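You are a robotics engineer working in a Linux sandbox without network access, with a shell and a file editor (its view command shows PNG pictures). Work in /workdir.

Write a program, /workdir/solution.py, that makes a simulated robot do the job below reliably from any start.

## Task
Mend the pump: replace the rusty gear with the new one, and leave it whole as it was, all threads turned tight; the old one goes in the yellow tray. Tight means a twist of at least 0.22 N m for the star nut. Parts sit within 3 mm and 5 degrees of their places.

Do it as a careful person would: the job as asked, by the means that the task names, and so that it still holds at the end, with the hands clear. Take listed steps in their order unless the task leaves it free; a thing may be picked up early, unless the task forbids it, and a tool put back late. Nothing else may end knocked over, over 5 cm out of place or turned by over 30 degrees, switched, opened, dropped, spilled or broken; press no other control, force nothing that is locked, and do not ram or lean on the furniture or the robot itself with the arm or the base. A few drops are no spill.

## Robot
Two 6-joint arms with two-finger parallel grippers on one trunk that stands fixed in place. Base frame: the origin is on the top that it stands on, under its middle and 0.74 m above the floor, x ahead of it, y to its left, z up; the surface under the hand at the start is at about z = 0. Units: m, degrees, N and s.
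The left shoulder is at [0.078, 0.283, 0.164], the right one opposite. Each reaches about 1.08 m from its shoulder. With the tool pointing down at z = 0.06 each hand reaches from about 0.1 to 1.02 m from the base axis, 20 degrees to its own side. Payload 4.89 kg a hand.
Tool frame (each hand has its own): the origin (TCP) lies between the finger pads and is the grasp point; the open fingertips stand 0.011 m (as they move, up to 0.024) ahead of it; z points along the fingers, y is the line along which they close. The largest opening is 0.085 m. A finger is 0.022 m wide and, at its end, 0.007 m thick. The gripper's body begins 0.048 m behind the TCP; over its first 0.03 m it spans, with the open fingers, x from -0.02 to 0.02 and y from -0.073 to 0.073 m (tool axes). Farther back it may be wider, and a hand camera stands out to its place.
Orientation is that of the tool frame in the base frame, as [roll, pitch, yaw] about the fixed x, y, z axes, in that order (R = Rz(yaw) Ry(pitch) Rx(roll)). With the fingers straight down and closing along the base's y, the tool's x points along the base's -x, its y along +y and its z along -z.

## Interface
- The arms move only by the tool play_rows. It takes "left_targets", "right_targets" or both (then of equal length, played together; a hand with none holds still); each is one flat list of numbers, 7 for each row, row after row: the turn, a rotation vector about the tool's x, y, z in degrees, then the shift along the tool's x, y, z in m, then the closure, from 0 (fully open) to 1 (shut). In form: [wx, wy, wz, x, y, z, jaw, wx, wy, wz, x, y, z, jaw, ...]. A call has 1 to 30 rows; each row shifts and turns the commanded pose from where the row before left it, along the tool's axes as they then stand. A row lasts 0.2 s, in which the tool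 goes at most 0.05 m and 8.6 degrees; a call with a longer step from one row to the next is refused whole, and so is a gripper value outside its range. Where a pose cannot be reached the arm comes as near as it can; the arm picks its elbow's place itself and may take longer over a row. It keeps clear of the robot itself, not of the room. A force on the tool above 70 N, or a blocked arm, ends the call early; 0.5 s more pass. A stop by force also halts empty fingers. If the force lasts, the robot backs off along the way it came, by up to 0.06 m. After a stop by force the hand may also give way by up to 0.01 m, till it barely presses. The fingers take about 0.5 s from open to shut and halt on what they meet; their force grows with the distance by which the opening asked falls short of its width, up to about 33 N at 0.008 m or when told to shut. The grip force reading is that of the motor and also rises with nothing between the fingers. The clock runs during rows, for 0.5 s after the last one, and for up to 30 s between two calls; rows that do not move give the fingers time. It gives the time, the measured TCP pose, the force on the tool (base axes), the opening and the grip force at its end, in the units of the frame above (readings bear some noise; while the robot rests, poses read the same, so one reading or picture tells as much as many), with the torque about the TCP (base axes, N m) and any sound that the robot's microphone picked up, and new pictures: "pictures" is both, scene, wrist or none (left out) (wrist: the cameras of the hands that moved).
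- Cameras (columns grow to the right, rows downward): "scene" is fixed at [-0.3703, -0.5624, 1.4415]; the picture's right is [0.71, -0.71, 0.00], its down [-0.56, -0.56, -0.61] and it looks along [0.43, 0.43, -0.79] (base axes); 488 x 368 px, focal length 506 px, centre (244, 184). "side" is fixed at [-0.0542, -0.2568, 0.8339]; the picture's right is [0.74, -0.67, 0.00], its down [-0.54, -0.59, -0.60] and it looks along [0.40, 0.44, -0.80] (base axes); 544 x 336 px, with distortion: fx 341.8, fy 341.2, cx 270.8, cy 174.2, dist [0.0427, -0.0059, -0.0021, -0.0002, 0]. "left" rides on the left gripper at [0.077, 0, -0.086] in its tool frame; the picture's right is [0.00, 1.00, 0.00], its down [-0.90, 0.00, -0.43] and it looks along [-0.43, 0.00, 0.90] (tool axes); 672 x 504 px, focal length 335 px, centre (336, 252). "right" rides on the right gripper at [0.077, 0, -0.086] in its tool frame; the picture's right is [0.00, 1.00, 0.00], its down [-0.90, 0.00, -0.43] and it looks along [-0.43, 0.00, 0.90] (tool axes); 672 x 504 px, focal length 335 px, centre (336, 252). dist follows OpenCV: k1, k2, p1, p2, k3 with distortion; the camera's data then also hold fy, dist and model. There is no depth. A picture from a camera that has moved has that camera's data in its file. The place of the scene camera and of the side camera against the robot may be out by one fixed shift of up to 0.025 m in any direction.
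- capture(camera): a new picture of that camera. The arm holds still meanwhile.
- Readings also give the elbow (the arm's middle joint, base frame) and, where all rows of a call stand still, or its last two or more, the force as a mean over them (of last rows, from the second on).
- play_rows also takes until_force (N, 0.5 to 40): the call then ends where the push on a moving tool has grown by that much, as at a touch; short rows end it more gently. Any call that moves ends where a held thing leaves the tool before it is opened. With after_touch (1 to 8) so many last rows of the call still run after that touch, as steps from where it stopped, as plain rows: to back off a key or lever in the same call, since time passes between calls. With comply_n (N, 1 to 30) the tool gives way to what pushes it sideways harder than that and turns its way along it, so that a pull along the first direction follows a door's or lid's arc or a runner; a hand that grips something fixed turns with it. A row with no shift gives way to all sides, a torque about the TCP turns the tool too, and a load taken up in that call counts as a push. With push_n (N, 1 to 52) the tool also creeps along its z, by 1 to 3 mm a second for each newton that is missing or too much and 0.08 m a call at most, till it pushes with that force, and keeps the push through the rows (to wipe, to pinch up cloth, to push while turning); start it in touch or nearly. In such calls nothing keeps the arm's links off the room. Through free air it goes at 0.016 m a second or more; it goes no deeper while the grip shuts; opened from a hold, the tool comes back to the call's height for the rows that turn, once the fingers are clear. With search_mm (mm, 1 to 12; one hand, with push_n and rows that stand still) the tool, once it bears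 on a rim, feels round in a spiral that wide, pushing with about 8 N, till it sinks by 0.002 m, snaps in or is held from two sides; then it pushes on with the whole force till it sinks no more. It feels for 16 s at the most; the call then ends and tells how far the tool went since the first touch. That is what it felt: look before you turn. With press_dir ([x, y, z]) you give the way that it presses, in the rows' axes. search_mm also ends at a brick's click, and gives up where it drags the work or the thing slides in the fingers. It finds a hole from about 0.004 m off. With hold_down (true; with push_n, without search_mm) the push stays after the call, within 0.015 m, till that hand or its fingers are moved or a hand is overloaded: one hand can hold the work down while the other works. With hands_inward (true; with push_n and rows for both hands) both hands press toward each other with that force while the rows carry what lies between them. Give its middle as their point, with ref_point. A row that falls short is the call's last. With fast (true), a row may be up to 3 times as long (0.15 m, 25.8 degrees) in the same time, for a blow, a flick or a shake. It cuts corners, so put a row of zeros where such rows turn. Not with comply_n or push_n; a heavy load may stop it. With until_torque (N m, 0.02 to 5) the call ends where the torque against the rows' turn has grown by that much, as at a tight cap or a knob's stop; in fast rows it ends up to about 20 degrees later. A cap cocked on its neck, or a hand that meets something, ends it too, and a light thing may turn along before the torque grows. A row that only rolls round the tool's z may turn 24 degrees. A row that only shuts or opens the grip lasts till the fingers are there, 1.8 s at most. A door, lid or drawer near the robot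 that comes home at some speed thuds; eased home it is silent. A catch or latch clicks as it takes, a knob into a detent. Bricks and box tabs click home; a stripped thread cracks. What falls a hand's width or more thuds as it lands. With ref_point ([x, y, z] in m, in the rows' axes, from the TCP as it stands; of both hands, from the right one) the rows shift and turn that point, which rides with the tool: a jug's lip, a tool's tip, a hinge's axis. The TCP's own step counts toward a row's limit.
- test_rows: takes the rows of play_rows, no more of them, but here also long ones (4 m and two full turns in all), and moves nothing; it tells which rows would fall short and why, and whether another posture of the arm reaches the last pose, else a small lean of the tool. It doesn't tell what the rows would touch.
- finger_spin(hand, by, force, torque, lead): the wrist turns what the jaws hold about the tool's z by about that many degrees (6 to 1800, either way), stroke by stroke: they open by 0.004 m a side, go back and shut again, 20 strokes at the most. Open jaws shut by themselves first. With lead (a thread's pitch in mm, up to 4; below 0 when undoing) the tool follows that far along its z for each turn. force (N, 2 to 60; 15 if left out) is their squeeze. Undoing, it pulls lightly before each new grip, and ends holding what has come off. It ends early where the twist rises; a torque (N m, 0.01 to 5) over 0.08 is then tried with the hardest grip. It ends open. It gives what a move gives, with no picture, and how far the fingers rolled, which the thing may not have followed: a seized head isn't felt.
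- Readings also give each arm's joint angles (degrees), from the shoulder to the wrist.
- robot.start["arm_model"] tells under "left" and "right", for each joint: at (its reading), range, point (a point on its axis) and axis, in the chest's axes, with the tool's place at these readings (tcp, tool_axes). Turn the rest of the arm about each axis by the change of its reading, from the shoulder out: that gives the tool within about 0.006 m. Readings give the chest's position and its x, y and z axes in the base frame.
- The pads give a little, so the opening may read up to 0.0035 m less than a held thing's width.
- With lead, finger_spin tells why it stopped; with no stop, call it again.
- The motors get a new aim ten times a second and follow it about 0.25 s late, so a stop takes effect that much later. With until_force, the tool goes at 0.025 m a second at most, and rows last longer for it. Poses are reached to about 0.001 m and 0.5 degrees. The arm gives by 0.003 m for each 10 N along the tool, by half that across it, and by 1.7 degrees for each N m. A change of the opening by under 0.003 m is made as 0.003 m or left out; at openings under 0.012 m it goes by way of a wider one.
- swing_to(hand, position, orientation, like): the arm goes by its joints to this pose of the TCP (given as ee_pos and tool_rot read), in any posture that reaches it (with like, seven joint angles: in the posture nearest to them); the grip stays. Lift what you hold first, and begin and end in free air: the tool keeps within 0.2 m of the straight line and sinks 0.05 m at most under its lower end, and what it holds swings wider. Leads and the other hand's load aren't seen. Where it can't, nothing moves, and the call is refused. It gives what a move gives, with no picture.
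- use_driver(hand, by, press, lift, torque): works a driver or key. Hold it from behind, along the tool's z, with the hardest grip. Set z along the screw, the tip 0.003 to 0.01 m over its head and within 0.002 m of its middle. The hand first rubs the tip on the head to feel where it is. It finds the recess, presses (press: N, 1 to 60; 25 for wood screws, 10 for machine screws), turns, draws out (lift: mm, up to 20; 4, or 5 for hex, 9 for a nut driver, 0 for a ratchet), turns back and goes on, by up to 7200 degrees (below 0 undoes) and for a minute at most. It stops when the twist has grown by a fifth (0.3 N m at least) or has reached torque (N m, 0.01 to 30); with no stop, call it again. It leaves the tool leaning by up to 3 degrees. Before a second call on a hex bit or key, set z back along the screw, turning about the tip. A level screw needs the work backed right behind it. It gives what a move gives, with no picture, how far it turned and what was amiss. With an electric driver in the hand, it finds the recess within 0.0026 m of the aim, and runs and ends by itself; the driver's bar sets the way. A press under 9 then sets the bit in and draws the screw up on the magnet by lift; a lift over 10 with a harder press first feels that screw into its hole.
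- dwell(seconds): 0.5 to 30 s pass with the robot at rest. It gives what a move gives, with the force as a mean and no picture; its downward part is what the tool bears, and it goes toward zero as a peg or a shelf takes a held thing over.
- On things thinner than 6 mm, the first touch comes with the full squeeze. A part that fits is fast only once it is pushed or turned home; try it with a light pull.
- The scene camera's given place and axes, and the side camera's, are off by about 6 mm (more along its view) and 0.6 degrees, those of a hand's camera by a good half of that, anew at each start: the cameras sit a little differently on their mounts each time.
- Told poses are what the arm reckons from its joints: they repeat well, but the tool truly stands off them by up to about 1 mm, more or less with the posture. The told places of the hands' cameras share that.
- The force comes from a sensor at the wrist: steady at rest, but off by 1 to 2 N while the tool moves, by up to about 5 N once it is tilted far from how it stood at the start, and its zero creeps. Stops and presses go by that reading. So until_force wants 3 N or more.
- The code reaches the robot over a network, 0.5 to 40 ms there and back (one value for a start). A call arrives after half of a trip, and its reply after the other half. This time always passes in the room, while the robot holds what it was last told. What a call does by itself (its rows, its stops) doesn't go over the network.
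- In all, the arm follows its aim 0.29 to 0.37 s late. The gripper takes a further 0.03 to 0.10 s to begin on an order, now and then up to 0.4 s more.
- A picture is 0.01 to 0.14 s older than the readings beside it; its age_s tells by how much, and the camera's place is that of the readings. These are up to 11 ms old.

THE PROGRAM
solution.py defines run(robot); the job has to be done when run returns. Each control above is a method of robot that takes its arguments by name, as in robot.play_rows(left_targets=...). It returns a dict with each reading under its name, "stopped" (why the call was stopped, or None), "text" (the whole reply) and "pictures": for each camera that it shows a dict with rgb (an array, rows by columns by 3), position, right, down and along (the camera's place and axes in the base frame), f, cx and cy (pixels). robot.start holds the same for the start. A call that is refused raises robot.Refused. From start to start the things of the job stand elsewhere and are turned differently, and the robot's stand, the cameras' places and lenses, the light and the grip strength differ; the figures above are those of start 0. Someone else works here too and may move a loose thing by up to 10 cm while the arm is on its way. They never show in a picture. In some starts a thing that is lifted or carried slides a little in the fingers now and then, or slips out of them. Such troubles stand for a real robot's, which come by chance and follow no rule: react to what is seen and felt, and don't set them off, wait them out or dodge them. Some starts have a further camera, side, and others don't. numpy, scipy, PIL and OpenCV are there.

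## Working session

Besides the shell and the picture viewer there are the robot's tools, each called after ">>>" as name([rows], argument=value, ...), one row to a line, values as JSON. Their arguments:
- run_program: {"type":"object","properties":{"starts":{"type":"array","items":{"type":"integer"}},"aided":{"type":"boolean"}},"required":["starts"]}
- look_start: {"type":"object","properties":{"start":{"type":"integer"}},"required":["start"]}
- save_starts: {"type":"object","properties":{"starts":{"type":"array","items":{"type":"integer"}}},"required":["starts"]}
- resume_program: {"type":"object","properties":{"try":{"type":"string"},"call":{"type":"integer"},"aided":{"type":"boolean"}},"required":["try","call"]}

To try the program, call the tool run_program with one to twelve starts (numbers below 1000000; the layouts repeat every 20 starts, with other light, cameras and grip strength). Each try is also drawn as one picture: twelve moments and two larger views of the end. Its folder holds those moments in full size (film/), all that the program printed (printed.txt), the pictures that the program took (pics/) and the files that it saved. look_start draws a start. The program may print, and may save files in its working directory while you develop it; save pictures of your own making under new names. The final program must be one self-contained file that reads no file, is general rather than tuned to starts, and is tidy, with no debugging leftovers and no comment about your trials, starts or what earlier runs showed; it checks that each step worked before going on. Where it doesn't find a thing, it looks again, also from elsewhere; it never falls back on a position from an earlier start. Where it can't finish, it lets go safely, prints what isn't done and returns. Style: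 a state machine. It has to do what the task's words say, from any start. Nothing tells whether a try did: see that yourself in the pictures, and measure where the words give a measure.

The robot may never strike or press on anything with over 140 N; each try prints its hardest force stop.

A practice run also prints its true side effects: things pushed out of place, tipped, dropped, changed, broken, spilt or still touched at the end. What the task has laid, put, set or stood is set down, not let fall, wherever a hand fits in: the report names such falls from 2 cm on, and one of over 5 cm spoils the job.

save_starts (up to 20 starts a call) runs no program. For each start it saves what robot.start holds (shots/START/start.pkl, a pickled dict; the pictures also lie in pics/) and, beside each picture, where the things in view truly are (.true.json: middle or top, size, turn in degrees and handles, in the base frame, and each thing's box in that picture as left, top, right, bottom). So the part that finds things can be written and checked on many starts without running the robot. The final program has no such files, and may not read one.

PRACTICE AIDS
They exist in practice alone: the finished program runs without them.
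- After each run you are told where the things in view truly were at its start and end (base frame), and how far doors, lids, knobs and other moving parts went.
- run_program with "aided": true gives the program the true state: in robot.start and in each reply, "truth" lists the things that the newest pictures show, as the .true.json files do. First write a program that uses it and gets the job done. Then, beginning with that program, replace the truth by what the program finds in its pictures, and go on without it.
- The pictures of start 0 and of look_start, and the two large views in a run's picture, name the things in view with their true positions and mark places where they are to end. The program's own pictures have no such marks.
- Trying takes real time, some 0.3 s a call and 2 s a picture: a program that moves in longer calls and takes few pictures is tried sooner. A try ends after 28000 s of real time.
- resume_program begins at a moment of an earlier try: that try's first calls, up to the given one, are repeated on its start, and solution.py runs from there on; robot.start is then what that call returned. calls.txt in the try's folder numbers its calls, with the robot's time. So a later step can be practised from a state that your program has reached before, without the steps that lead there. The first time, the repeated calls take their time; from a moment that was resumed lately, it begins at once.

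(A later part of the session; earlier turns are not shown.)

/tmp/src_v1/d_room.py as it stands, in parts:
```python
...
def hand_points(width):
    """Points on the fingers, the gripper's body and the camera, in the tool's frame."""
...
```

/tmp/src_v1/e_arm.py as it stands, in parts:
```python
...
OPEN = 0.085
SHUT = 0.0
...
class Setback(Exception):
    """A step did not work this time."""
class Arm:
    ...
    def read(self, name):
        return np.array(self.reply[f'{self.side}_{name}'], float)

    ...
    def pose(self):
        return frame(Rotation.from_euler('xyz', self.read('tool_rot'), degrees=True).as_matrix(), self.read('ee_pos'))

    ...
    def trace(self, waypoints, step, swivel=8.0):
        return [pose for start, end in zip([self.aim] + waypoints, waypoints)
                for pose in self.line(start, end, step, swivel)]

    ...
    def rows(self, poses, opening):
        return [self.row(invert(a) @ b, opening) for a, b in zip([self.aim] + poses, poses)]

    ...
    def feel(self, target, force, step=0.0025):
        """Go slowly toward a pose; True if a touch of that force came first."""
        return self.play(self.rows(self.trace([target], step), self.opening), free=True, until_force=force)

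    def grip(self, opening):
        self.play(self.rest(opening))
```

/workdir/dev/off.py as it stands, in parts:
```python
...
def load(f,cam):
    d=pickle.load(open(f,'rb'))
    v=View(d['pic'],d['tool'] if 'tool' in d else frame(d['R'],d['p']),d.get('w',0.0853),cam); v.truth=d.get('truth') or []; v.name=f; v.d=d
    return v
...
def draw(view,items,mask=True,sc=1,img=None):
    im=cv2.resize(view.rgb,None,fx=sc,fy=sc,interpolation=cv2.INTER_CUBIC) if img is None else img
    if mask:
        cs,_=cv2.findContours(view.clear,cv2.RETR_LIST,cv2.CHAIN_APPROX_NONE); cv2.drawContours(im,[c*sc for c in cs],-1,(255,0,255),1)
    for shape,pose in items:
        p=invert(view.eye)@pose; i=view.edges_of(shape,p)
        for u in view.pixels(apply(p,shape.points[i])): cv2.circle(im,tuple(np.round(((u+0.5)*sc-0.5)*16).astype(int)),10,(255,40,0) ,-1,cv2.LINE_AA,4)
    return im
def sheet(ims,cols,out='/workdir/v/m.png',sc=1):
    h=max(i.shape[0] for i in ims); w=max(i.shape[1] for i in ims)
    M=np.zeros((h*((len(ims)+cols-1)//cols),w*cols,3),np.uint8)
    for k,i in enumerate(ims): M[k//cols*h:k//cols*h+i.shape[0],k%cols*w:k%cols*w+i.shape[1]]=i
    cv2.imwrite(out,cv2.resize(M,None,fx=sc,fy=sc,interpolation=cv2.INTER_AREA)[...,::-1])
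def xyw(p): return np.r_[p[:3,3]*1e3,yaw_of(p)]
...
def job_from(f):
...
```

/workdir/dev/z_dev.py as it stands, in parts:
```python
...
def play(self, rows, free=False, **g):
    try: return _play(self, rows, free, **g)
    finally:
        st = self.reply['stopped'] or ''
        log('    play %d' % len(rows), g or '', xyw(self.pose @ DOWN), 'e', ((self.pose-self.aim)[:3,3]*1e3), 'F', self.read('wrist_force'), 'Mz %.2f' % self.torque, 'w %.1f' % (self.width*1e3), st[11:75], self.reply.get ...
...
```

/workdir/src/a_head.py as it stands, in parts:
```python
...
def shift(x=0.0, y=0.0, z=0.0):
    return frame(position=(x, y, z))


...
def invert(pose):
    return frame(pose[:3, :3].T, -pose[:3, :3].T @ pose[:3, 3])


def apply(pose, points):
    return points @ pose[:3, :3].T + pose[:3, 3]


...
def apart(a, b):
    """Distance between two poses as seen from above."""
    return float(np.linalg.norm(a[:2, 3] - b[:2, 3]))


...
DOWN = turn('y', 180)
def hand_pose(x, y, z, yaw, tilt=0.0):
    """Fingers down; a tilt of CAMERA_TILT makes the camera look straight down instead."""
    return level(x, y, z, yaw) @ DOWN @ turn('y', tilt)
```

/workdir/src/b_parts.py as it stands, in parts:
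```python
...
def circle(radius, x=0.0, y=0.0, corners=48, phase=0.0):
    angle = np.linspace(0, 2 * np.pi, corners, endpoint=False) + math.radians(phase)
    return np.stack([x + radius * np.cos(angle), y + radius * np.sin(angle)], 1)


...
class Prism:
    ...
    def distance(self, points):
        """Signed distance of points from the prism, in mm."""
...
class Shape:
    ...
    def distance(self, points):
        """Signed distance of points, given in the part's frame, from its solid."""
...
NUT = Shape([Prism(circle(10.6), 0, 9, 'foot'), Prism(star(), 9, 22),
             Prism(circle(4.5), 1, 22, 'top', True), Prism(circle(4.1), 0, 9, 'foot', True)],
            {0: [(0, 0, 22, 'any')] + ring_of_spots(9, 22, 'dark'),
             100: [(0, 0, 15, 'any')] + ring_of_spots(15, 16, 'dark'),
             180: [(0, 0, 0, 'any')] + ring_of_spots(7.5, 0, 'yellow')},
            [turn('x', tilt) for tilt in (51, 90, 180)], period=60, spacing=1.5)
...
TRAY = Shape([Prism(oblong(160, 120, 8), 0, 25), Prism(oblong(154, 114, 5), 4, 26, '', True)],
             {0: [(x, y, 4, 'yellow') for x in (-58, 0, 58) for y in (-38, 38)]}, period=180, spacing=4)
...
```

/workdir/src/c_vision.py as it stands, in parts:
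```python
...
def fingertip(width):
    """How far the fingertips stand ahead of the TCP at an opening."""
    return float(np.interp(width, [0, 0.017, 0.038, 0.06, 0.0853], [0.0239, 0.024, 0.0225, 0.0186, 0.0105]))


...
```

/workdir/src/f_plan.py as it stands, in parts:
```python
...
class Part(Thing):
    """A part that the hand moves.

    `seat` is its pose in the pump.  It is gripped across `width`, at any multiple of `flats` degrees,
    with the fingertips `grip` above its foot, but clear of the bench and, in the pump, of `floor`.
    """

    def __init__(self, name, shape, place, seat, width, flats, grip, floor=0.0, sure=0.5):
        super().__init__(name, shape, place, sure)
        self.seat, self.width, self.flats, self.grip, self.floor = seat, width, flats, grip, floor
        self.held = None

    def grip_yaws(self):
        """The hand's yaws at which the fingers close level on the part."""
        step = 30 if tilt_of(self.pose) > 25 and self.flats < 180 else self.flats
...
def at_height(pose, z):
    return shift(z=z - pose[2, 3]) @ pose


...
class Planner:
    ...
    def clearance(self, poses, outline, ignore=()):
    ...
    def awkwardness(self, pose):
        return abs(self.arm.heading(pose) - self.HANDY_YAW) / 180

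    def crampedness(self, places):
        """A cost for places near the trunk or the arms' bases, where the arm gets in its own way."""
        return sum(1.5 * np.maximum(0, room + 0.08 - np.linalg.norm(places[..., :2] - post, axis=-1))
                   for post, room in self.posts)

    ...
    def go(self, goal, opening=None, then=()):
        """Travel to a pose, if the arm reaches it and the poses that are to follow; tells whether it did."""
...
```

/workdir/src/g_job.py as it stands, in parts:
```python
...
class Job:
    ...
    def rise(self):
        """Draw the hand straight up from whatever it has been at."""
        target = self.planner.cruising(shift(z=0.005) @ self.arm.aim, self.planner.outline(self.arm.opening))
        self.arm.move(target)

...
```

```bash
cd /workdir; sed -n 330,640p src/g_job.py
```

```text
        if len(close) < 3:
            raise Setback('the pump cannot be seen from near by')
        self.pump.pose = calibrate(close + self.views, calibrate(close, self.pump.pose))
        if np.median([likeness(view, WHOLE_PUMP, self.pump.pose) for view in close]) < self.pump.sure:
            self.camera.mount = CAMERA_MOUNT
            raise Setback('the pump does not look as it should')
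        for thing in (self.tray, self.new_gear):
            thing.pose = refine(self.views, thing.shape, at_height(thing.pose, self.bench))
        for part in self.parts[:5]:
            part.pose = self.pump.pose @ part.seat
        self.planner.room = Room(self.views + close, [self.pump, self.tray, self.new_gear])
        self.restart, self.setbacks = self.begin_step, 0
        return self.begin_step

    # ---- states: one step

    def begin_step(self):
        if self.part is self.new_gear:
            return self.read_teeth
        return self.find

    def end_step(self):
        self.steps.pop(0)
        self.setbacks = 0
        if not self.steps:
            self.restart = self.inspect
        return self.restart

    def read_teeth(self):
        """See that the pocket is empty, and how the new gear must be turned to mesh."""
        drive = self.pump.pose @ DRIVE_SEAT
        for yaw in (90, 30, 150):
            if self.planner.go(hand_pose(*drive[:2, 3], 0.15, yaw), OPEN):
                view = self.look()
                poses = [refine([view], DRIVE_GEAR, drive @ turn('z', start), [0.0005, 0.0005, 0.0002, 0.1, 0.1, 5],
                                (4, 2, 1.5, 1.5)) for start in (0, 10, 20)]
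                best = max(poses, key=lambda pose: likeness(view, DRIVE_GEAR, pose))
                if likeness(view, DRIVE_GEAR, best) > 0.45:
                    self.new_gear.seat = level(AXLE * MM, 0, 0.03, 15 - yaw_of(invert(drive) @ best))
                    return self.find
        raise Setback('the drive gear does not show')

    def find(self):
        part = self.part
        if part.place != 'pump':
            self.seek(part)
        elif not any(self.planner.go(hand_pose(*part.pose[:2, 3], 0.16, yaw), OPEN)
                     and self.see_in_pump(self.look(), part) for yaw in (90, 30, 150)):
            part.place, part.pose = 'bench', at_height(part.pose, self.bench)
            raise Setback(f'the {part.name} does not show in the pump')
        return self.reach_for_nut if part in self.nuts and part.place == 'pump' else self.reach

    def reach(self):
        """Bring the open hand over the part, turned the way that leaves most room, and upright if it can be."""
        part, planner, options = self.part, self.planner, []
        if part.place == 'pump':
            yaws, tilts, ignore = yaw_of(self.pump.pose) + np.array([0, 180]), [0], [self.pump]
        else:
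            yaws, tilts, ignore = part.grip_yaws(), TILTS, [part]
        for yaw, tilt in itertools.product(yaws, tilts):
            tool = part.tool_pose(yaw, tilt)
            pitch = pitch_of(invert(tool) @ part.pose)
            last_tilt = np.clip(pitch, TILTS[0], TILTS[-1])
            cost = planner.awkwardness(tool) + (abs(tilt) + abs(last_tilt)) / 16 + abs(pitch - last_tilt) / 3
            if self.task == 'fit' and part.flats == 180:
                cost += 2 * planner.awkwardness(self.pump.pose @ part.seat @ invert(part.pose) @ tool)
            openings = [min(OPEN, part.width + slack) for slack in (0.024, 0.01)]
            gaps = [planner.clearance([tool], hand_points(opening), ignore) for opening in openings]
            options.append(min((cost - 20 * opening - 200 * min(gap, 0.01) + 10 * (gap < 0), yaw, tilt, opening)
                               for opening, gap in zip(openings, gaps)))
        for _, yaw, tilt, opening in sorted(options):
            tool = part.tool_pose(yaw, tilt)
            if planner.go(shift(z=0.05) @ tool, opening, then=[tool]):
                part.held = invert(tool) @ part.pose
                return self.grasp
        raise Setback(f'the {part.name} is out of reach')

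    def grasp(self):
        part, arm = self.part, self.arm
        if part.place != 'pump':
            if not self.shows_at(self.look(), part, part.pose):
                raise Setback(f'the {part.name} is no longer where it was')
            arm.move(shift(z=0.045) @ part.pose @ invert(part.held))
        if arm.feel(part.pose @ invert(part.held), 5, step=0.004):
            raise Setback(f'the fingers met something over the {part.name}')
        if part.place != 'pump' and not self.shows_at(self.look(), part, part.pose):
            raise Setback(f'the {part.name} is no longer where it was')
        opening = arm.opening
        arm.grip(SHUT)
        if abs(arm.width - part.width) > (0.008 if tilt_of(part.pose) > 10 else 0.002):
            arm.grip(opening)
            raise Setback(f'the fingers did not close on the {part.name} as they should')
        if part.place != 'pump':
            self.shows_at(self.look(), part, part.pose)
        part.held = invert(arm.pose) @ part.pose
        return self.lift

    def reach_for_nut(self):
        nut = self.part
        for self.sweep, poses in self.sweeps(yaw_of(nut.pose), nut.tool_pose):
            if self.task == 'tighten':
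                poses.reverse()
            if self.planner.go(shift(z=0.025) @ poses[0], SPIN_OPENING, then=poses[::3]):
                if self.arm.feel(poses[0], 5, step=0.004):
                    raise Setback(f'the fingers met something over the {nut.name}')
                return self.run_down if self.task == 'tighten' else self.unscrew
        raise Setback(f'the {nut.name} is out of reach')

    def unscrew(self):
        nut, arm = self.part, self.arm
        for _ in range(20):
            self.regrip(self.sweep)
            arm.play(arm.roll(180, 180 * LEAD, SHUT))
            nut.pose = at_height(nut.pose, min(nut.pose[2, 3] + 180 * LEAD, self.bench + STUD_TOP - 0.001))
            held = invert(arm.pose) @ level(*nut.pose[:3, 3], arm.heading(arm.pose))
            if nut.pose[2, 3] > self.bench + STUD_TOP - 0.004 and not self.held_by_thread():
                nut.held = held
                return self.lift
        raise Setback(f'the {nut.name} does not come off')

    def lift(self):
        part, arm = self.part, self.arm
        came_from, part.place, arm.holding = part.place, 'hand', arm.width
        if apart(part.pose, self.pump.pose) < 0.07 and arm.feel(shift(z=SHAFT_TOP + 0.006 - self.height_of_load()) @ arm.aim, 25, step=0.005):
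            arm.feel(shift(z=part.pose[2, 3] - self.height_of_load()) @ arm.aim, 30)
            self.let_go(came_from)
            raise Setback(f'the {part.name} jams')
        if self.task == 'take off':
            return self.park
        if tilt_of(part.pose) > 5 or abs(pitch_of(part.held)) > 10:
            return self.again(self.recover)
        return self.discard if self.task == 'discard' else self.offer_nut if part in self.nuts else self.fit

    def park(self):
        self.put_on_bench()
        if self.part.tumbled or not self.sight(self.look(), self.part):
            self.seek(self.part)
        return self.end_step

    def in_tray(self):
        return bool(np.all(np.abs((invert(self.tray.pose) @ self.old_gear.pose)[:2, 3]) < (0.065, 0.045)))

    def tray_spots(self):
        """Poses in the tray for the held gear, the handiest first; beside a base the hand has to lean."""
        gear, tray, planner, options = self.part, self.tray, self.planner, []
        in_hand = yaw_of(hand_pose(0, 0, 0, planner.HANDY_YAW) @ gear.held)
        for x, y, turned, lean in itertools.product(np.linspace(-0.044, 0.044, 5), (0, -0.024, 0.024),
                                                    (0, -60, 60), (0, 15)):
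            place = apply(tray.pose, np.array([x, y, TRAY_FLOOR + gear.shape.radius * math.sin(math.radians(lean))]))
            cost = math.hypot(x, y) + 0.2 * planner.crampedness(place) + 0.0004 * abs(turned) + 0.003 * lean
            options.append((cost, planner.leaning(level(*place, in_hand + turned), lean)))
        outline = planner.outline(gear.width + 0.018)
        for _, spot in sorted(options, key=lambda option: option[0]):
            if planner.clearance([spot @ invert(gear.held)], outline, [tray]) > 0.005:
                yield spot

    def discard(self):
        gear, tray = self.part, self.tray
        spot = self.carry_over(self.tray_spots())
        expected, view = tray.pose, self.look()
        if not self.sight(view, tray):
            self.seek(tray)
            return self.again(self.discard)
        if apart(tray.pose, expected) > 0.005:
            return self.again(self.discard)
        self.check_grip(view)
        self.set_down(spot)
        view = self.look()
        for thing in (tray, gear):
            if not self.sight(view, thing):
                self.seek(thing)
        if not self.in_tray():
            raise Setback('the rusty gear is not in the tray')
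        return self.end_step

    def fit(self):
        part, arm = self.part, self.arm
        seat = self.pump.pose @ part.seat
        if part.shape.period < 180:
            seat = min((seat @ turn('z', yaw) for yaw in range(0, 360, part.shape.period)),
                       key=lambda pose: abs(wrap(yaw_of(pose @ invert(part.held) @ DOWN) - yaw_of(self.pump.pose), 180))
                       + 20 * self.planner.awkwardness(pose @ invert(part.held)))
        hover = at_height(seat, self.bench + SHAFT_TOP + 0.015)
        if not self.planner.go(hover @ invert(part.held), then=[seat @ invert(part.held)]):
            raise Setback(f'the seat of the {part.name} is out of reach')
        if not self.check_grip(self.look()):
            raise Setback(f'the {part.name} does not show in the fingers')
        arm.move(shift(z=-0.008) @ hover @ invert(part.held))
        for attempt in range(6):
            if not arm.feel(shift(z=-0.009) @ seat @ invert(part.held), 7):
                raise Setback(f'the {part.name} met no seat')
            if self.height_of_load() > seat[2, 3] + 0.005:
                self.check_grip(self.look())
            if self.height_of_load() < seat[2, 3] + 0.005:
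                self.let_go('pump')
                if not self.see_in_pump(self.look(), part):
                    raise Setback(f'the {part.name} does not show in its seat')
                return self.end_step
            tool = seat @ invert(part.held)
            if attempt % 2:
                self.work_in(tool, 5 if part is self.new_gear else 1.2)
            arm.move(at_height(tool, arm.pose[2, 3] + 0.003))
        raise Setback(f'the {part.name} does not go home')

    def offer_nut(self):
        """Set the held nut on the tip of its stud."""
        nut, arm = self.part, self.arm
        x, y = (self.pump.pose @ nut.seat)[:2, 3]

        def tool_pose(yaw):
            return level(x, y, self.bench + STUD_TOP, yaw_of(hand_pose(0, 0, 0, yaw) @ nut.held)) @ invert(nut.held)

        for self.sweep, poses in self.sweeps(30, tool_pose):
            if self.planner.go(shift(z=0.02) @ poses[-1], then=poses[::-3]):
                break
        else:
            raise Setback(f'the stud of the {nut.name} is out of reach')
        if not self.check_grip(self.look()):
            raise Setback(f'the {nut.name} does not show in the fingers')
        tool = tool_pose(self.sweep + 180)
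        arm.move(shift(z=0.008) @ tool)
        if not arm.feel(shift(z=-0.009) @ tool, 4, step=0.002):
            raise Setback(f'the {nut.name} missed its stud')
        return self.start_thread

    def start_thread(self):
        nut, arm = self.part, self.arm
        nut.pose = at_height(self.pump.pose @ nut.seat, self.height_of_load())
        axis, pressed = nut.pose[:3, 3], shift(z=-0.0015) @ arm.aim
        arm.play(arm.rows([shift(*axis) @ level(0, 0, -turned * LEAD, -turned) @ shift(*-axis) @ pressed
                           for turned in np.linspace(0, 180, 24)], SHUT))
        if not self.held_by_thread():
            raise Setback(f'the thread of the {nut.name} has not caught')
        self.let_go('pump')
        return self.end_step

    def run_down(self):
        """Spin the nut down its stud until it bears on the cover."""
        nut, arm = self.part, self.arm
        lowest = (self.pump.pose @ nut.seat)[2, 3]
        for _ in range(20):
            stroke, speed = self.wind_up(), 8 if nut.pose[2, 3] < lowest + 0.0022 else 24
            stopped = arm.play(arm.roll(-stroke, -stroke * LEAD, SHUT, speed), until_torque=SEATING_TORQUE)
            turned = self.sweep + stroke - arm.heading(arm.aim)
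            nut.pose = at_height(nut.pose, max(lowest, nut.pose[2, 3] - turned * LEAD))
            if stopped:
                return self.tighten
        raise Setback(f'the {nut.name} does not run down')

    def tighten(self):
        """Turn on by small steps, reading the twist at rest after each."""
        nut, arm = self.part, self.arm
        self.wind_up()
        zero, width, twists, most = arm.torque, arm.width, [0.0, 0.0], 0.0
        for count in range(25):
            arm.play(arm.roll(-3, 0, SHUT) + arm.rest(SHUT, 2))
            twists.append(arm.torque - zero)
            most = max(most, np.median(twists[-3:]))
            if count == 4 and most < SEATING_TORQUE:
                return self.again(self.run_down)
            if most > AIMED_TORQUE or arm.width > width + 0.001:
                break
        arm.grip(SPIN_OPENING)
        self.rise()
        if most < LEAST_TORQUE:
            raise Setback(f'the {nut.name} is not tight yet')
        if not self.see_in_pump(self.look(), nut) or nut.pose[2, 3] > (self.pump.pose @ nut.seat)[2, 3] + 0.002:
            raise Setback(f'the {nut.name} is not down on the cover')
        return self.end_step

    # ---- states: setbacks and the end

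    def recover(self):
        """Get the hand free and empty, so that the step can begin anew."""
        if self.steps and self.part.place == 'hand':
            self.rise()
            self.put_on_bench()
        else:
            if self.arm.opening < 0.01:
                self.arm.grip(min(OPEN, self.arm.width + 0.018))
            self.rise()
            self.arm.grip(OPEN)
        return self.restart

    def inspect(self):
        if not self.planner.go(hand_pose(*self.pump.pose[:2, 3], 0.2, 90), OPEN):
            raise Setback('the pump is out of reach')
        if likeness(self.look(), WHOLE_PUMP, self.pump.pose) < self.pump.sure:
            raise Setback('the pump does not look whole')
        self.seek(self.tray)
        self.seek(self.old_gear)
        if not self.in_tray():
            self.steps, self.restart = [('discard', self.old_gear)], self.begin_step
            return self.begin_step
        self.arm.move(at_height(self.arm.aim, 0.27))
        print('The pump is mended and the rusty gear is in the tray.')
        return None

    def give_up(self):
        undone = [f'{task} the {part.name}' for task, part in self.steps] or ['the last check']
        print('Not done: ' + ', '.join(undone))
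        self.recover()
        return None


def run(robot):
    Job(robot).run()
```

```bash
cd /workdir; ls runs/021_start24 | head -100; cat dev/off.py; cat dev/x_drop.py dev/x_par.py; head -c 3000 runs/021_start24/log.txt
```

```text
calls.txt
film
film.png
log.txt
pics
printed.txt
solution.py
st003_recover.pk
st005_find.pk
st011_reach.pk
st013_grasp.pk
st019_lift.pk
st019_recover.pk
st028_find.pk
st031_reach.pk
st033_grasp.pk
st039_lift.pk
st041_recover.pk
st044_find.pk
st050_reach.pk
st052_grasp.pk
st058_lift.pk
st061_recover.pk
st063_find.pk
st069_reach.pk
st071_grasp.pk
st077_lift.pk
st080_recover.pk
st082_find.pk
st088_reach.pk
st090_grasp.pk
st093_recover.pk
st095_find.pk
st101_reach.pk
st103_grasp.pk
st106_recover.pk
st108_find.pk
st114_reach.pk
st116_grasp.pk
st119_recover.pk
st121_find.pk
st127_reach.pk
st129_grasp.pk
st132_recover.pk
st134_find.pk
st140_reach.pk
st142_grasp.pk
st145_recover.pk
st147_find.pk
st153_reach.pk
st155_grasp.pk
st158_recover.pk
st160_find.pk
st166_reach.pk
st168_grasp.pk
v001.pkl
v002.pkl
v003.pkl
v004.pkl
v005.pkl
v006.pkl
v007.pkl
v008.pkl
v009.pkl
v010.pkl
v011.pkl
v012.pkl
v013.pkl
v014.pkl
v015.pkl
v016.pkl
v017.pkl
v018.pkl
v019.pkl
v020.pkl
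v021.pkl
v022.pkl
v023.pkl
v024.pkl
v025.pkl
v026.pkl
v027.pkl
v028.pkl
v029.pkl
v030.pkl
v031.pkl
v032.pkl
v033.pkl
v034.pkl
v035.pkl
v036.pkl
v037.pkl
v038.pkl
v039.pkl
v040.pkl
v041.pkl
import sys, pickle, glob, time, os
import numpy as np, cv2
np.set_printoptions(precision=2, suppress=True, linewidth=170)
src=''.join(open(f).read() for f in sorted(glob.glob('/workdir/src/[a-y]_*.py')))
exec(compile(src,'sol','exec'))
def load(f,cam):
    d=pickle.load(open(f,'rb'))
    v=View(d['pic'],d['tool'] if 'tool' in d else frame(d['R'],d['p']),d.get('w',0.0853),cam); v.truth=d.get('truth') or []; v.name=f; v.d=d
    return v
def truth(views,name):
    for v in views:
        for t in v.truth:
            if t['name']==name: return t
def draw(view,items,mask=True,sc=1,img=None):
    im=cv2.resize(view.rgb,None,fx=sc,fy=sc,interpolation=cv2.INTER_CUBIC) if img is None else img
    if mask:
        cs,_=cv2.findContours(view.clear,cv2.RETR_LIST,cv2.CHAIN_APPROX_NONE); cv2.drawContours(im,[c*sc for c in cs],-1,(255,0,255),1)
    for shape,pose in items:
        p=invert(view.eye)@pose; i=view.edges_of(shape,p)
        for u in view.pixels(apply(p,shape.points[i])): cv2.circle(im,tuple(np.round(((u+0.5)*sc-0.5)*16).astype(int)),10,(255,40,0) ,-1,cv2.LINE_AA,4)
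    return im
def sheet(ims,cols,out='/workdir/v/m.png',sc=1):
    h=max(i.shape[0] for i in ims); w=max(i.shape[1] for i in ims)
    M=np.zeros((h*((len(ims)+cols-1)//cols),w*cols,3),np.uint8)
    for k,i in enumerate(ims): M[k//cols*h:k//cols*h+i.shape[0],k%cols*w:k%cols*w+i.shape[1]]=i
    cv2.imwrite(out,cv2.resize(M,None,fx=sc,fy=sc,interpolation=cv2.INTER_AREA)[...,::-1])
def xyw(p): return np.r_[p[:3,3]*1e3,yaw_of(p)]
class Fake:
    class Refused(Exception): pass
    def __init__(s,n): s.start=pickle.load(open('/workdir/shots/%d/start.pkl'%(n%20),'rb'))
def job_from(f):
    d=pickle.load(open(f,'rb')); job=Job(Fake(int(re.search(r'start(\d+)',f).group(1))))
    job.camera.mount, job.camera.bench_hue = d['mount'], d['hue']
    job.steps = job.steps[len(job.steps) - d['steps']:]
    job.sweep = d['sweep']; job.arm.aim, job.arm.opening, job.arm.holding = d['aim'], d['opening'], d['holding']
    for t in job.planner.things:
        t.place, t.pose, held, seat = d['things'][t.name]
        if seat is not None: t.held, t.seat = held, seat
    R = job.planner.room; R.heights = d['heights'].astype(float)
    x, y, z = (R.CORNER[k] + R.CELL * np.arange(R.SIZE[k]) for k in range(3))
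    solid = z < R.heights[..., None] - 1e-3
    for box in R.TRUNK:
        solid[np.ix_(*((axis >= low) & (axis <= high) for axis, (low, high) in zip((x, y, z), box)))] = True
    R.field = (ndimage.distance_transform_edt(~solid) - ndimage.distance_transform_edt(solid)) * R.CELL
    return job
def mapimg(job,sc=3):
    H=job.planner.room.heights
    im=cv2.applyColorMap((np.clip(H/0.3,0,1)*215+40*(H>0)).astype(np.uint8),cv2.COLORMAP_TURBO)[...,::-1].copy()
    im=cv2.resize(im,None,fx=sc,fy=sc,interpolation=cv2.INTER_NEAREST)
    for t in job.planner.things:
        for p in apply(t.pose,t.shape.skin): cv2.circle(im,(int((p[1]+0.6)/0.005*sc),int((p[0]+0.25)/0.005*sc)),0,(255,255,255),-1)
    return im[::-1,::-1].copy()
def HOOK(job):
    arm, part = job.arm, job.part
    rng = np.random.default_rng(SEED); count = [0]
    job.steps = [('fit', part)]
    job.begin_step = lambda: job.find
    def drop():
        log('DONE after setbacks', job.setbacks, 'held', heldstr(part.held))
        count[0] += 1
        if count[0] > DROPS: job.put_on_bench(); return None
        job.setbacks = 0
        x, y, h = WHERE(job, rng, count[0]); speed = rng.choice([0, 0.015, 0.03]); a = rng.uniform(0, 6.28)
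        step = np.array([math.cos(a), math.sin(a), 0]) * speed
        tool = level(x, y, h, yaw_of(hand_pose(0,0,0,90 + rng.uniform(-45, 45)) @ part.held)) @ invert(part.held) @ turn('y', rng.choice(DROPTILT))
        job.planner.go(shift(*(-2*step)) @ tool)
        arm.holding = None
        rows = arm.rows([shift(*(k*step)) @ tool for k in (-1, 0, 1)], part.width + 0.006)
        rows[0][6] = 1.0
        arm.play(rows)
        log('DROP', count[0], h, speed)
        raise Slipped
    drop.__name__ = 'drop'
    job.offer_nut = job.fit = drop
    job.give_up = lambda: log('GAVE UP')
    job.restart = job.begin_step
    return drop
SEED=1; DROPS=8; DROPTILT=[0,0,25,45]
def WHERE(job, rng, k): return 0.27, -0.02, rng.uniform(0.04, 0.115)
DONE after setbacks 0 held [ -0.1  -0.2 -34.5   0.    0.1]
    play 16  [232.8 -67.2 113.7 130.4  45.1] e [-0.   0.1  0.3] F [-0.5  0.4  1.6] Mz 0.02 w 35.5  
    play 3  [288.9   3.6 112.6 130.4  45.1] e [ 0.6  0.1 -0.2] F [-0.8 -0.3  1.4] Mz 0.09 w 41.6  
DROP 1 0.07838662185251927 0.03
== recover ('fit', 'front star nut')  clock 184 real 19 cpu 5 call 3
    play 2  [288.    3.5 138.4 130.5  45. ] e [-0.2 -0.   0.1] F [-0.3  0.5  1.7] Mz 0.00 w 41.6  
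    play 1  [288.    3.5 138.3 130.5  45. ] e [-0.2 -0.  -0. ] F [-0.5  0.4  1.5] Mz 0.02 w 84.0  
== find ('fit', 'front star nut')  clock 187 real 21 cpu 5 call 5
    play 11  [305.4 -14.6 170.7  90.    0.2] e [0.4 0.2 0.5] F [-0.1 -0.5 -0.3] Mz 0.00 w 84.0  
  look 1 [305.4 -14.6 170.7  90.    0.2] w 84.0
    play 15  [ 305.3  -14.6  200.2 -179.8    0.2] e [0.3 0.2 0.2] F [-0.6 -0.2 -0.3] Mz -0.01 w 84.0  
  look 2 [ 305.3  -14.6  200.2 -179.8    0.2] w 84.0
    tumbled 19s 0.55 [277. -71.  11.   7.  52.] | 0.42 [ 266.  126.   74. -111.   49.] | 0.33 [ 263.  130.   82. -105.   47.] | 0.31 [224. 130.  78. 106.  84.]
    sight_tumbled front star nut True True [276.8 -71.2  11.4 126.9  51.8] mid [277.7 -79.8  18.2] true [0.277, -0.079, 0.019] 139.0 51
== reach ('fit', 'front star nut')  clock 193 real 49 cpu 24 call 11
    play 16  [278.5 -89.4  92.3  96.6   0.2] e [-0.2  0.1  0. ] F [-0.2 -0.1 -0.4] Mz 0.01 w 45.2  
== grasp ('fit', 'front star nut')  clock 216 real 68 cpu 24 call 13
  look 3 [278.5 -89.4  92.3  96.6   0.2] w 45.2
    shows_at front star nut True [276.8 -70.6  11.5 126.6  51.8] 0.93 true [0.277, -0.079, 0.019] 139.0 51
    play 2  [278.8 -89.6  87.1  96.6   0.1] e [ 0.  -0.5 -0.3] F [ 0.  -0.4  0. ] Mz 0.02 w 45.2  
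    play 12 {'until_force': 5} [278.8 -89.   43.3  96.6   0.1] e [0.1 0.  0.7] F [-0.1 -0.3  0.4] Mz 0.01 w 45.2  
  look 4 [278.8 -89.   43.3  96.6   0.1] w 45.2
    shows_at front star nut True [277.  -70.8  11.7 126.7  51.8] 0.83 true [0.277, -0.079, 0.019] 139.0 51
    play 1  [278.9 -88.9  43.6  96.3   0.1] e [0.2 0.1 1. ] F [-0.6 -0.8  3.3] Mz 0.01 w 40.9  
  look 5 [278.9 -88.9  43.6  96.3   0.1] w 40.9
    shows_at front star nut True [277.1 -70.8  11.8 126.8  51.8] 0.83 true [0.278, -0.079, 0.019] 139.0 51
== lift ('fit', 'front star nut')  clock 222 real 80 cpu 24 call 19
== recover ('fit', 'front star nut')  clock 222 real 80 cpu 24 call 19
    play 5  [278.5 -89.  155.4  96.3   0.1] e [-0.2  0.   0.2] F [ 0.  -0.4 -0.7] Mz 0.00 w 40.9  
    out of reach 3 10 [125.2 128.3  33.4  90.   51.7]
    play 15  [130.3 154.5  93.9 135.1  51.8] e [-0.1  0.3  0.3] F [-0.4  0.3  1.8] Mz 0.04 w 40.9  
  look 6 [130.3 154.5  93.9 135.1  51.8] w 40.9
    in hand 0.85 [ 18.1  -0.2 -31.9  30.5  51.7] -> [ 18.2  -0.2 -31.9  30.1  51.7]
    play 10 {'until_force': 4} [130.3 154.3  45.8 135.2  51.5] e [-0.2  0.1  0.2] F [-0.1  0.4  2.1] Mz 0.00 w 40.9  
    play 11 {'until_force': 4} [130.5 154.5  33.7 135.2  51.5] e [-0.   0.3 -0. ] F [-0.3  0.3  2.8] Mz 0.03 w 40.9 row 9 (ri
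```

```bash
cd /workdir; cat dev/z_dev.py; cat dev/x_resume.py | cut -c1-200
```

```text
# ======== dev wrapper
import pickle, time, traceback
np.set_printoptions(precision=1, suppress=True, linewidth=200)
_log = open('log.txt', 'w', buffering=1)
_t0 = time.time()
def log(*a): print(*a, file=_log)
def xyw(p): return np.r_[p[:3,3]*1e3, yaw_of(p), tilt_of(p)]
def heldstr(h): return xyw(DOWN @ h)
_n = [0]; _calls = [0]
def _wrap(cls, name, post):
    f = getattr(cls, name)
    def g(self, *a, **k):
        r = f(self, *a, **k); post(self, r, *a, **k); return r
    g.__name__ = name; setattr(cls, name, g)
def _state(name):
    f = getattr(Job, name)
    def g(self):
        log('== %s %s  clock %.0f real %.0f cpu %.0f call %d' % (name, self.steps and (self.task, self.part.name), self.arm.reply['clock'], time.time()-_t0, time.process_time(), _calls[0]))
        try:
            pickle.dump(dict(state=name, call=_calls[0], mount=self.camera.mount, hue=self.camera.bench_hue, steps=len(self.steps), sweep=self.sweep, aim=self.arm.aim, opening=self.arm.opening, holding=self.arm.holding, heights=self.planner.room.heights.astype(np.float16),
                         things={t.name: (t.place, t.pose, getattr(t,'held',None), getattr(t,'seat',None)) for t in self.planner.things}), open('st%03d_%s.pk' % (_calls[0], name), 'wb'))
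            return f(self)
        except (Slipped, Setback) as e:
            log('!! ', type(e).__name__, e, xyw(self.arm.pose)); raise
        except Exception:
            log(traceback.format_exc()); raise
    g.__name__ = name; setattr(Job, name, g)
for _s in STATES if 'STATES' in globals() else 'make_room survey measure_pump read_teeth find reach grasp reach_for_nut unscrew lift park discard fit offer_nut start_thread run_down tighten recover inspect give_up stand_up'.split():
    if hasattr(Job, _s): _state(_s)
def _look(self, v):
    _n[0] += 1; v.n = _n[0]
    pickle.dump(dict(pic=dict(rgb=v.rgb, f=v.focal, cx=v.centre[0]+.5, cy=v.centre[1]+.5), tool=v.tool, w=v.width, truth=self.robot.truth, mount=self.camera.mount, hue=self.camera.bench_hue), open('v%03d.pkl' % _n[0], 'wb'))
    log('  look', _n[0], xyw(v.tool @ DOWN), 'w %.1f' % (v.width*1e3))
_wrap(Job, 'look', _look)
def _tr(self, thing):
    names = {'rusty gear': 'gear', 'cover': 'pump cover', 'pump': 'pump cover', 'tray': 'tray', 'front star nut': 'star nut', 'rear star nut': 'star nut'}
    c = [t for t in self.robot.truth or [] if names.get(thing.name, thing.name) in t['name'] and 'centre' in t]
    if not c or thing.pose is None: return ''
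    t = min(c, key=lambda t: np.linalg.norm(np.array(t['centre'][:2])-thing.pose[:2,3])); return 'true %s %s %s' % (t['centre'], t.get('yaw'), t.get('tilt'))
def _seen(tag):
    def post(self, r, view, thing, *a, **k): log('   ', tag, thing.name, r, xyw(thing.pose), '%.2f' % likeness(view, thing.shape, thing.pose), _tr(self, thing))
    return post
for _s in ('shows_at', 'sight', 'see_in_pump'): _wrap(Job, _s, _seen(_s))
_pih = pose_in_hand
def pose_in_hand(view, shape, held):
    r = _pih(view, shape, held); log('    in hand %.2f' % r[0], heldstr(held), '->', heldstr(r[1])); return r
_play = Arm.play
def play(self, rows, free=False, **g):
    try: return _play(self, rows, free, **g)
    finally:
        st = self.reply['stopped'] or ''
        log('    play %d' % len(rows), g or '', xyw(self.pose @ DOWN), 'e', ((self.pose-self.aim)[:3,3]*1e3), 'F', self.read('wrist_force'), 'Mz %.2f' % self.torque, 'w %.1f' % (self.width*1e3), st[11:75], self.reply.get('sound') or '')
Arm.play = play
_fo = Arm.first_out_of_reach
_wrap(Arm, 'first_out_of_reach', lambda self, r, w, o: r is not None and log('    out of reach', r, len(w), xyw(w[r] @ DOWN)))
class _Robot:
    def __init__(self, r): self._r = r; self.start = r.start; self.Refused = r.Refused; self.truth = r.start.get('truth')
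    def __getattr__(self, name):
        f = getattr(self._r, name)
        def g(**k):
            _calls[0] += 1; r = f(**k)
            if name == 'capture': self.truth = r.get('truth')
            return r
        return g
def run(robot):
    job = Job(_Robot(robot))
    if 'RESUME' in globals(): RESUME(job)
    job.run()
    log('END real %.0f cpu %.0f clock %.0f' % (time.time()-_t0, time.process_time(), job.arm.reply['clock']))
_dt = detect_tumbled
def detect_tumbled(views, shape, *a):
    t = time.process_time(); r = _dt(views, shape, *a)
    log('    tumbled %.0fs' % (time.process_time()-t), ' | '.join('%.2f %s' % (s, xyw(p).round()) for s, p in r[:4])); return r
_wrap(Job, 'sight_tumbled', lambda self, r, views, thing, *a: log('    sight_tumbled', thing.name, r, thing.tumbled, xyw(thing.pose), 'mid', apply(thing.pose, np.array([0,0,thing.shape.height/2]))*1e3, _tr(self, thing)))

import base64, zlib
_D = pickle.loads(zlib.decompress(base64.b64decode('eJztnQ10U+UZx1toBSIw3BDxY4YitU3TJKWgolYu0CkewqlaN/U4FEJJCNKmIU3hYHCrU8GehZ1tXKeyHT+Q+TXOPR5QV5Vx1Tv8GoWpDN10A9zRnQlSnDhUnN198+aSz3ube3PT9+2b5/8/h9Lk
def RESUME(job):
    d = _D
    job.camera.mount, job.camera.bench_hue = d['mount'], d['hue']
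    job.steps = job.steps[len(job.steps) - d['steps']:]
    job.sweep = d['sweep']; job.arm.aim, job.arm.opening, job.arm.holding = d['aim'], d['opening'], d['holding']
    for t in job.planner.things:
        t.place, t.pose, held, seat = d['things'][t.name]
        if seat is not None: t.held, t.seat = held, seat
    R = job.planner.room; R.heights = d['heights'].astype(float)
    x, y, z = (R.CORNER[k] + R.CELL * np.arange(R.SIZE[k]) for k in range(3))
    solid = z < R.heights[..., None] - 1e-3
    for box in R.TRUNK:
        solid[np.ix_(*((axis >= low) & (axis <= high) for axis, (low, high) in zip((x, y, z), box)))] = True
    R.field = (ndimage.distance_transform_edt(~solid) - ndimage.distance_transform_edt(solid)) * R.CELL
    def first():
        job.restart = job.begin_step
        if 'HOOK' in globals(): return HOOK(job)
        return getattr(job, d['state'])
    job.restart = first
```

```bash
cd /workdir/dev; cat > t15.py <<'E'
from off import *
job=job_from('../runs/021_start24/st090_grasp.pk')
vs=[load('../runs/021_start24/v%03d.pkl'%n,job.camera) for n in (22,23)]
print(xyw(job.tray.pose)); print([t for t in vs[0].truth if 'tray' in t['name']])
part=job.part
tool=part.pose@invert(part.held)
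print(xyw(tool@DOWN), job.arm.opening)
for o in (0.0597,0.0457):
  pts=apply(tool,hand_points(o)); d=job.tray.distance(pts); print(o,d.min(),pts[d.argmin()])
sheet([draw(v,[(TRAY,job.tray.pose),(NUT,part.pose)]) for v in vs],2)
E
python3 t15.py
```

```text
[ 301.21 -129.32   -0.51   98.5 ]
[{'name': 'yellow tray', 'top': [0.301, -0.129, 0.004], 'size': [0.154, 0.114], 'yaw': -82.0}, {'name': 'worn parts tray', 'centre': [0.301, -0.129, 0.013], 'size': [0.16, 0.12, 0.025], 'yaw': -82.0, 'tilt': 0, 'foot_top_z': [0.0, 0.025]}]Traceback (most recent call last):
  File "/workdir/dev/t15.py", line 6, in <module>
    tool=part.pose@invert(part.held)
                   ~~~~~~^^^^^^^^^^^
  File "sol", line 49, in invert
    im=cv2.resize(im,None,fx=sc,fy=sc,interpolation=cv2.INTER_NEAREST)
                 ^^^^^^^^^^^^
TypeError: 'NoneType' object is not subscriptable
```

View /workdir/v/m.png

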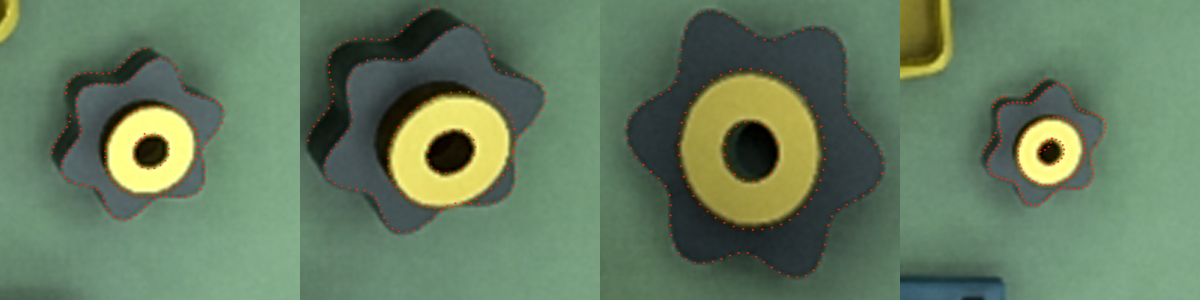

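```bash
cd /workdir/dev; sed -i 's/part=job.part/part=job.nuts[0]/' t15.py; python3 t15.py
```

```text
[ 301.21 -129.32   -0.51   98.5 ]
[{'name': 'yellow tray', 'top': [0.301, -0.129, 0.004], 'size': [0.154, 0.114], 'yaw': -82.0}, {'name': 'worn parts tray', 'centre': [0.301, -0.129, 0.013], 'size': [0.16, 0.12, 0.025], 'yaw': -82.0, 'tilt': 0, 'foot_top_z': [0.0, 0.025]}]
[ 302.12  -22.56   39.4  -143.98] 0.0597
0.0597 -0.0014698588574448513 [ 0.32 -0.05  0.02]
0.0457 -0.0017111741412632457 [ 0.32 -0.05  0.02]
```

View /workdir/v/m.png

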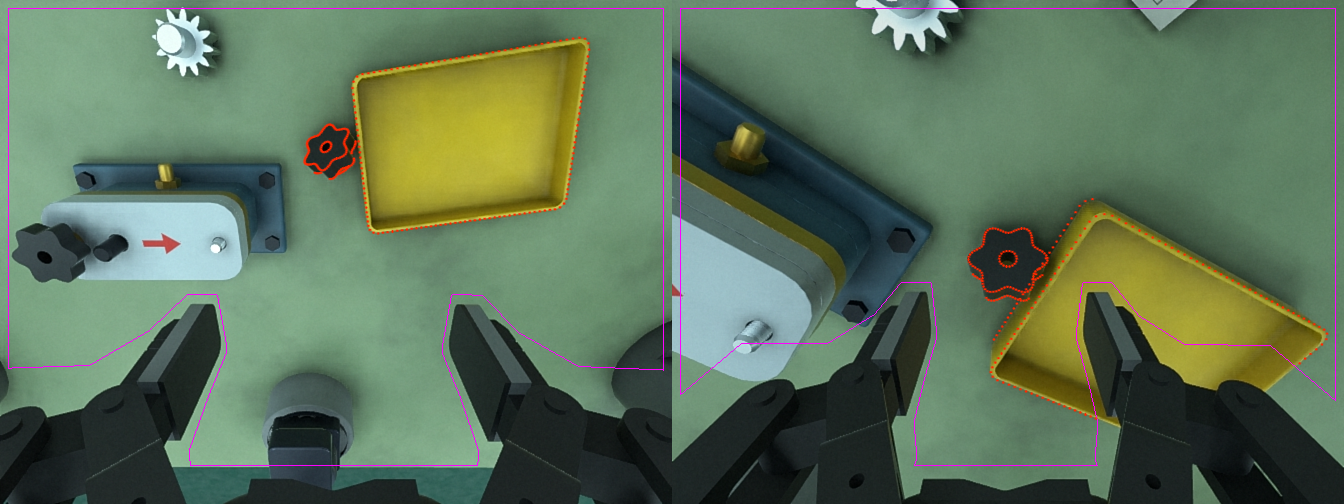

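```bash
cd /workdir; python3 - <<'E'
import re
p='src/g_job.py'; s=open(p).read()
s=s.replace("""        return self.reach_for_nut if part in self.nuts and part.place == 'pump' else self.reach

""","""        if part.place == 'pump':
            return self.reach_for_nut if part in self.nuts else self.reach
        return self.dislodge if part.stuck is not None and apart(part.stuck, part.pose) < 0.005 else self.reach

    def dislodge(self):
        \"\"\"Drag a part that could not be gripped where it lies into the open, with the fingertips on its top.\"\"\"
        part, arm, planner, options = self.part, self.arm, self.planner, []
        body = apply(part.pose, part.shape.skin)
        for yaw, offset in itertools.product(range(0, 181, 45), circle(0.045, corners=12)):
            tool = hand_pose(*body[:, :2].mean(0), body[:, 2].max() + fingertip(SHUT), yaw)
            outline = np.vstack([apply(invert(tool), body), hand_points(SHUT)])
            room = sum(planner.clearance([shift(*(share * offset)) @ tool], outline, [part]) for share in (0.3, 0.6, 1))
            cost = 0.02 * planner.awkwardness(tool) + 0.3 * planner.crampedness(tool[:2, 3] + offset) - room
            options.append((cost, tool, shift(*offset)))
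        part.stuck, part.tumbled = None, True
        for _, tool, drag in sorted(options, key=lambda option: option[0]):
            if planner.go(shift(z=0.015) @ tool, SHUT, then=[tool, drag @ tool]):
                if not arm.feel(at_height(tool, self.bench + fingertip(SHUT) + 0.005), 4):
                    raise Setback(f'the {part.name} is no longer where it was')
                arm.play(arm.rows(arm.trace([drag @ arm.aim], 0.002), SHUT), push_n=5)
                self.rise()
                arm.grip(OPEN)
                return self.find
        return self.reach

""")
s=s.replace("""        if arm.feel(part.pose @ invert(part.held), 5, step=0.004):
            raise Setback(f'the fingers met something over the {part.name}')
        if part.place != 'pump' and""","""        part.stuck = part.pose
        if arm.feel(part.pose @ invert(part.held), 5, step=0.004):
            raise Setback(f'the fingers met something over the {part.name}')
        if part.place != 'pump' and""")
s=s.replace("""        part.held = invert(arm.pose) @ part.pose
        return self.lift""","""        part.held, part.stuck = invert(arm.pose) @ part.pose, None
        return self.lift""")
open(p,'w').write(s)
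p='src/f_plan.py'; s=open(p).read()
s=s.replace("""    with the fingertips `grip` above its foot, but clear of the bench and, in the pump, of `floor`.
""","""    with the fingertips `grip` above its foot, but clear of the bench and, in the pump, of `floor`.
    `held` is its pose in the tool's frame, `stuck` the pose at which a grip of it has just failed.
""")
s=s.replace("        self.held = None\n","        self.held, self.stuck = None, None\n")
open(p,'w').write(s)
p='dev/z_dev.py'; s=open(p).read()
s=s.replace("give_up stand_up","give_up dislodge")
open(p,'w').write(s)
E
./build.sh dev dev/x_resume.py dev/x_par.py dev/x_drop.py
```

```text
1740 solution.py
```

>>> resume_program(try="019_start24", call=86, aided=true)

```text
start 24: the program ran to its end; ended at 610 s after 101 calls; force stops 0; side effects: none; picture: runs/022_start24/film.png
truly, at the start (base frame, m): drive gear middle [0.245, 0.118, 0.063], turned -90.0 degrees; new gear middle [0.368, 0.074, 0.02], turned -41.0 degrees; bearing plate middle [0.245, 0.1, 0.055], turned -90.0 degrees; pump cover middle [0.245, 0.1, 0.069], turned -90.0 degrees; star nut middle [0.245, 0.151, 0.089], turned -90.0 degrees; star nut middle [0.245, 0.049, 0.089], turned -90.0 degrees; yellow tray top [0.301, -0.129, 0.004], turned -82.0 degrees; repair tool box lid middle [0.589, -0.33, 0.167], turned to -0.0 degrees (shut 0.0, open 105.0); repair tool box middle [0.59, -0.33, 0.062], turned -90.0 degrees; leaflet middle [0.525, 0.19, 0.133], turned -92.0 degrees; worn parts tray middle [0.301, -0.129, 0.013], turned -82.0 degrees
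truly, at the end (base frame, m): drive gear middle [0.245, 0.118, 0.063], turned -90.0 degrees; new gear middle [0.368, 0.074, 0.02], turned -41.0 degrees; bearing plate middle [0.245, 0.1, 0.055], turned -90.0 degrees; pump cover middle [0.245, 0.1, 0.069], turned -90.0 degrees; star nut middle [0.245, 0.151, 0.089], turned -90.0 degrees; star nut middle [0.304, -0.142, 0.019], turned -162.0 degrees; yellow tray top [0.304, -0.129, 0.004], turned -81.0 degrees; worn parts tray middle [0.304, -0.129, 0.013], turned -81.0 degrees; repair tool box middle [0.59, -0.33, 0.062], turned -90.0 degrees; repair tool box lid middle [0.589, -0.33, 0.167], turned to -0.0 degrees (shut 0.0, open 105.0); leaflet middle [0.525, 0.19, 0.133], turned -92.0 degrees
truly, parts that move: repair tool box lid turns from 0 (shut) to 105 (open) degrees: -0 at the start, -0 to -0 on the way, -0 at the end
drop: the front star nut slipped out of the fingers
grasp: the front star nut is no longer where it was
grasp: the front star nut is no longer where it was
grasp: the front star nut is no longer where it was
grasp: the front star nut is no longer where it was
grasp: the front star nut is no longer where it was
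grasp: the front star nut is no longer where it was
grasp: the front star nut is no longer where it was
```

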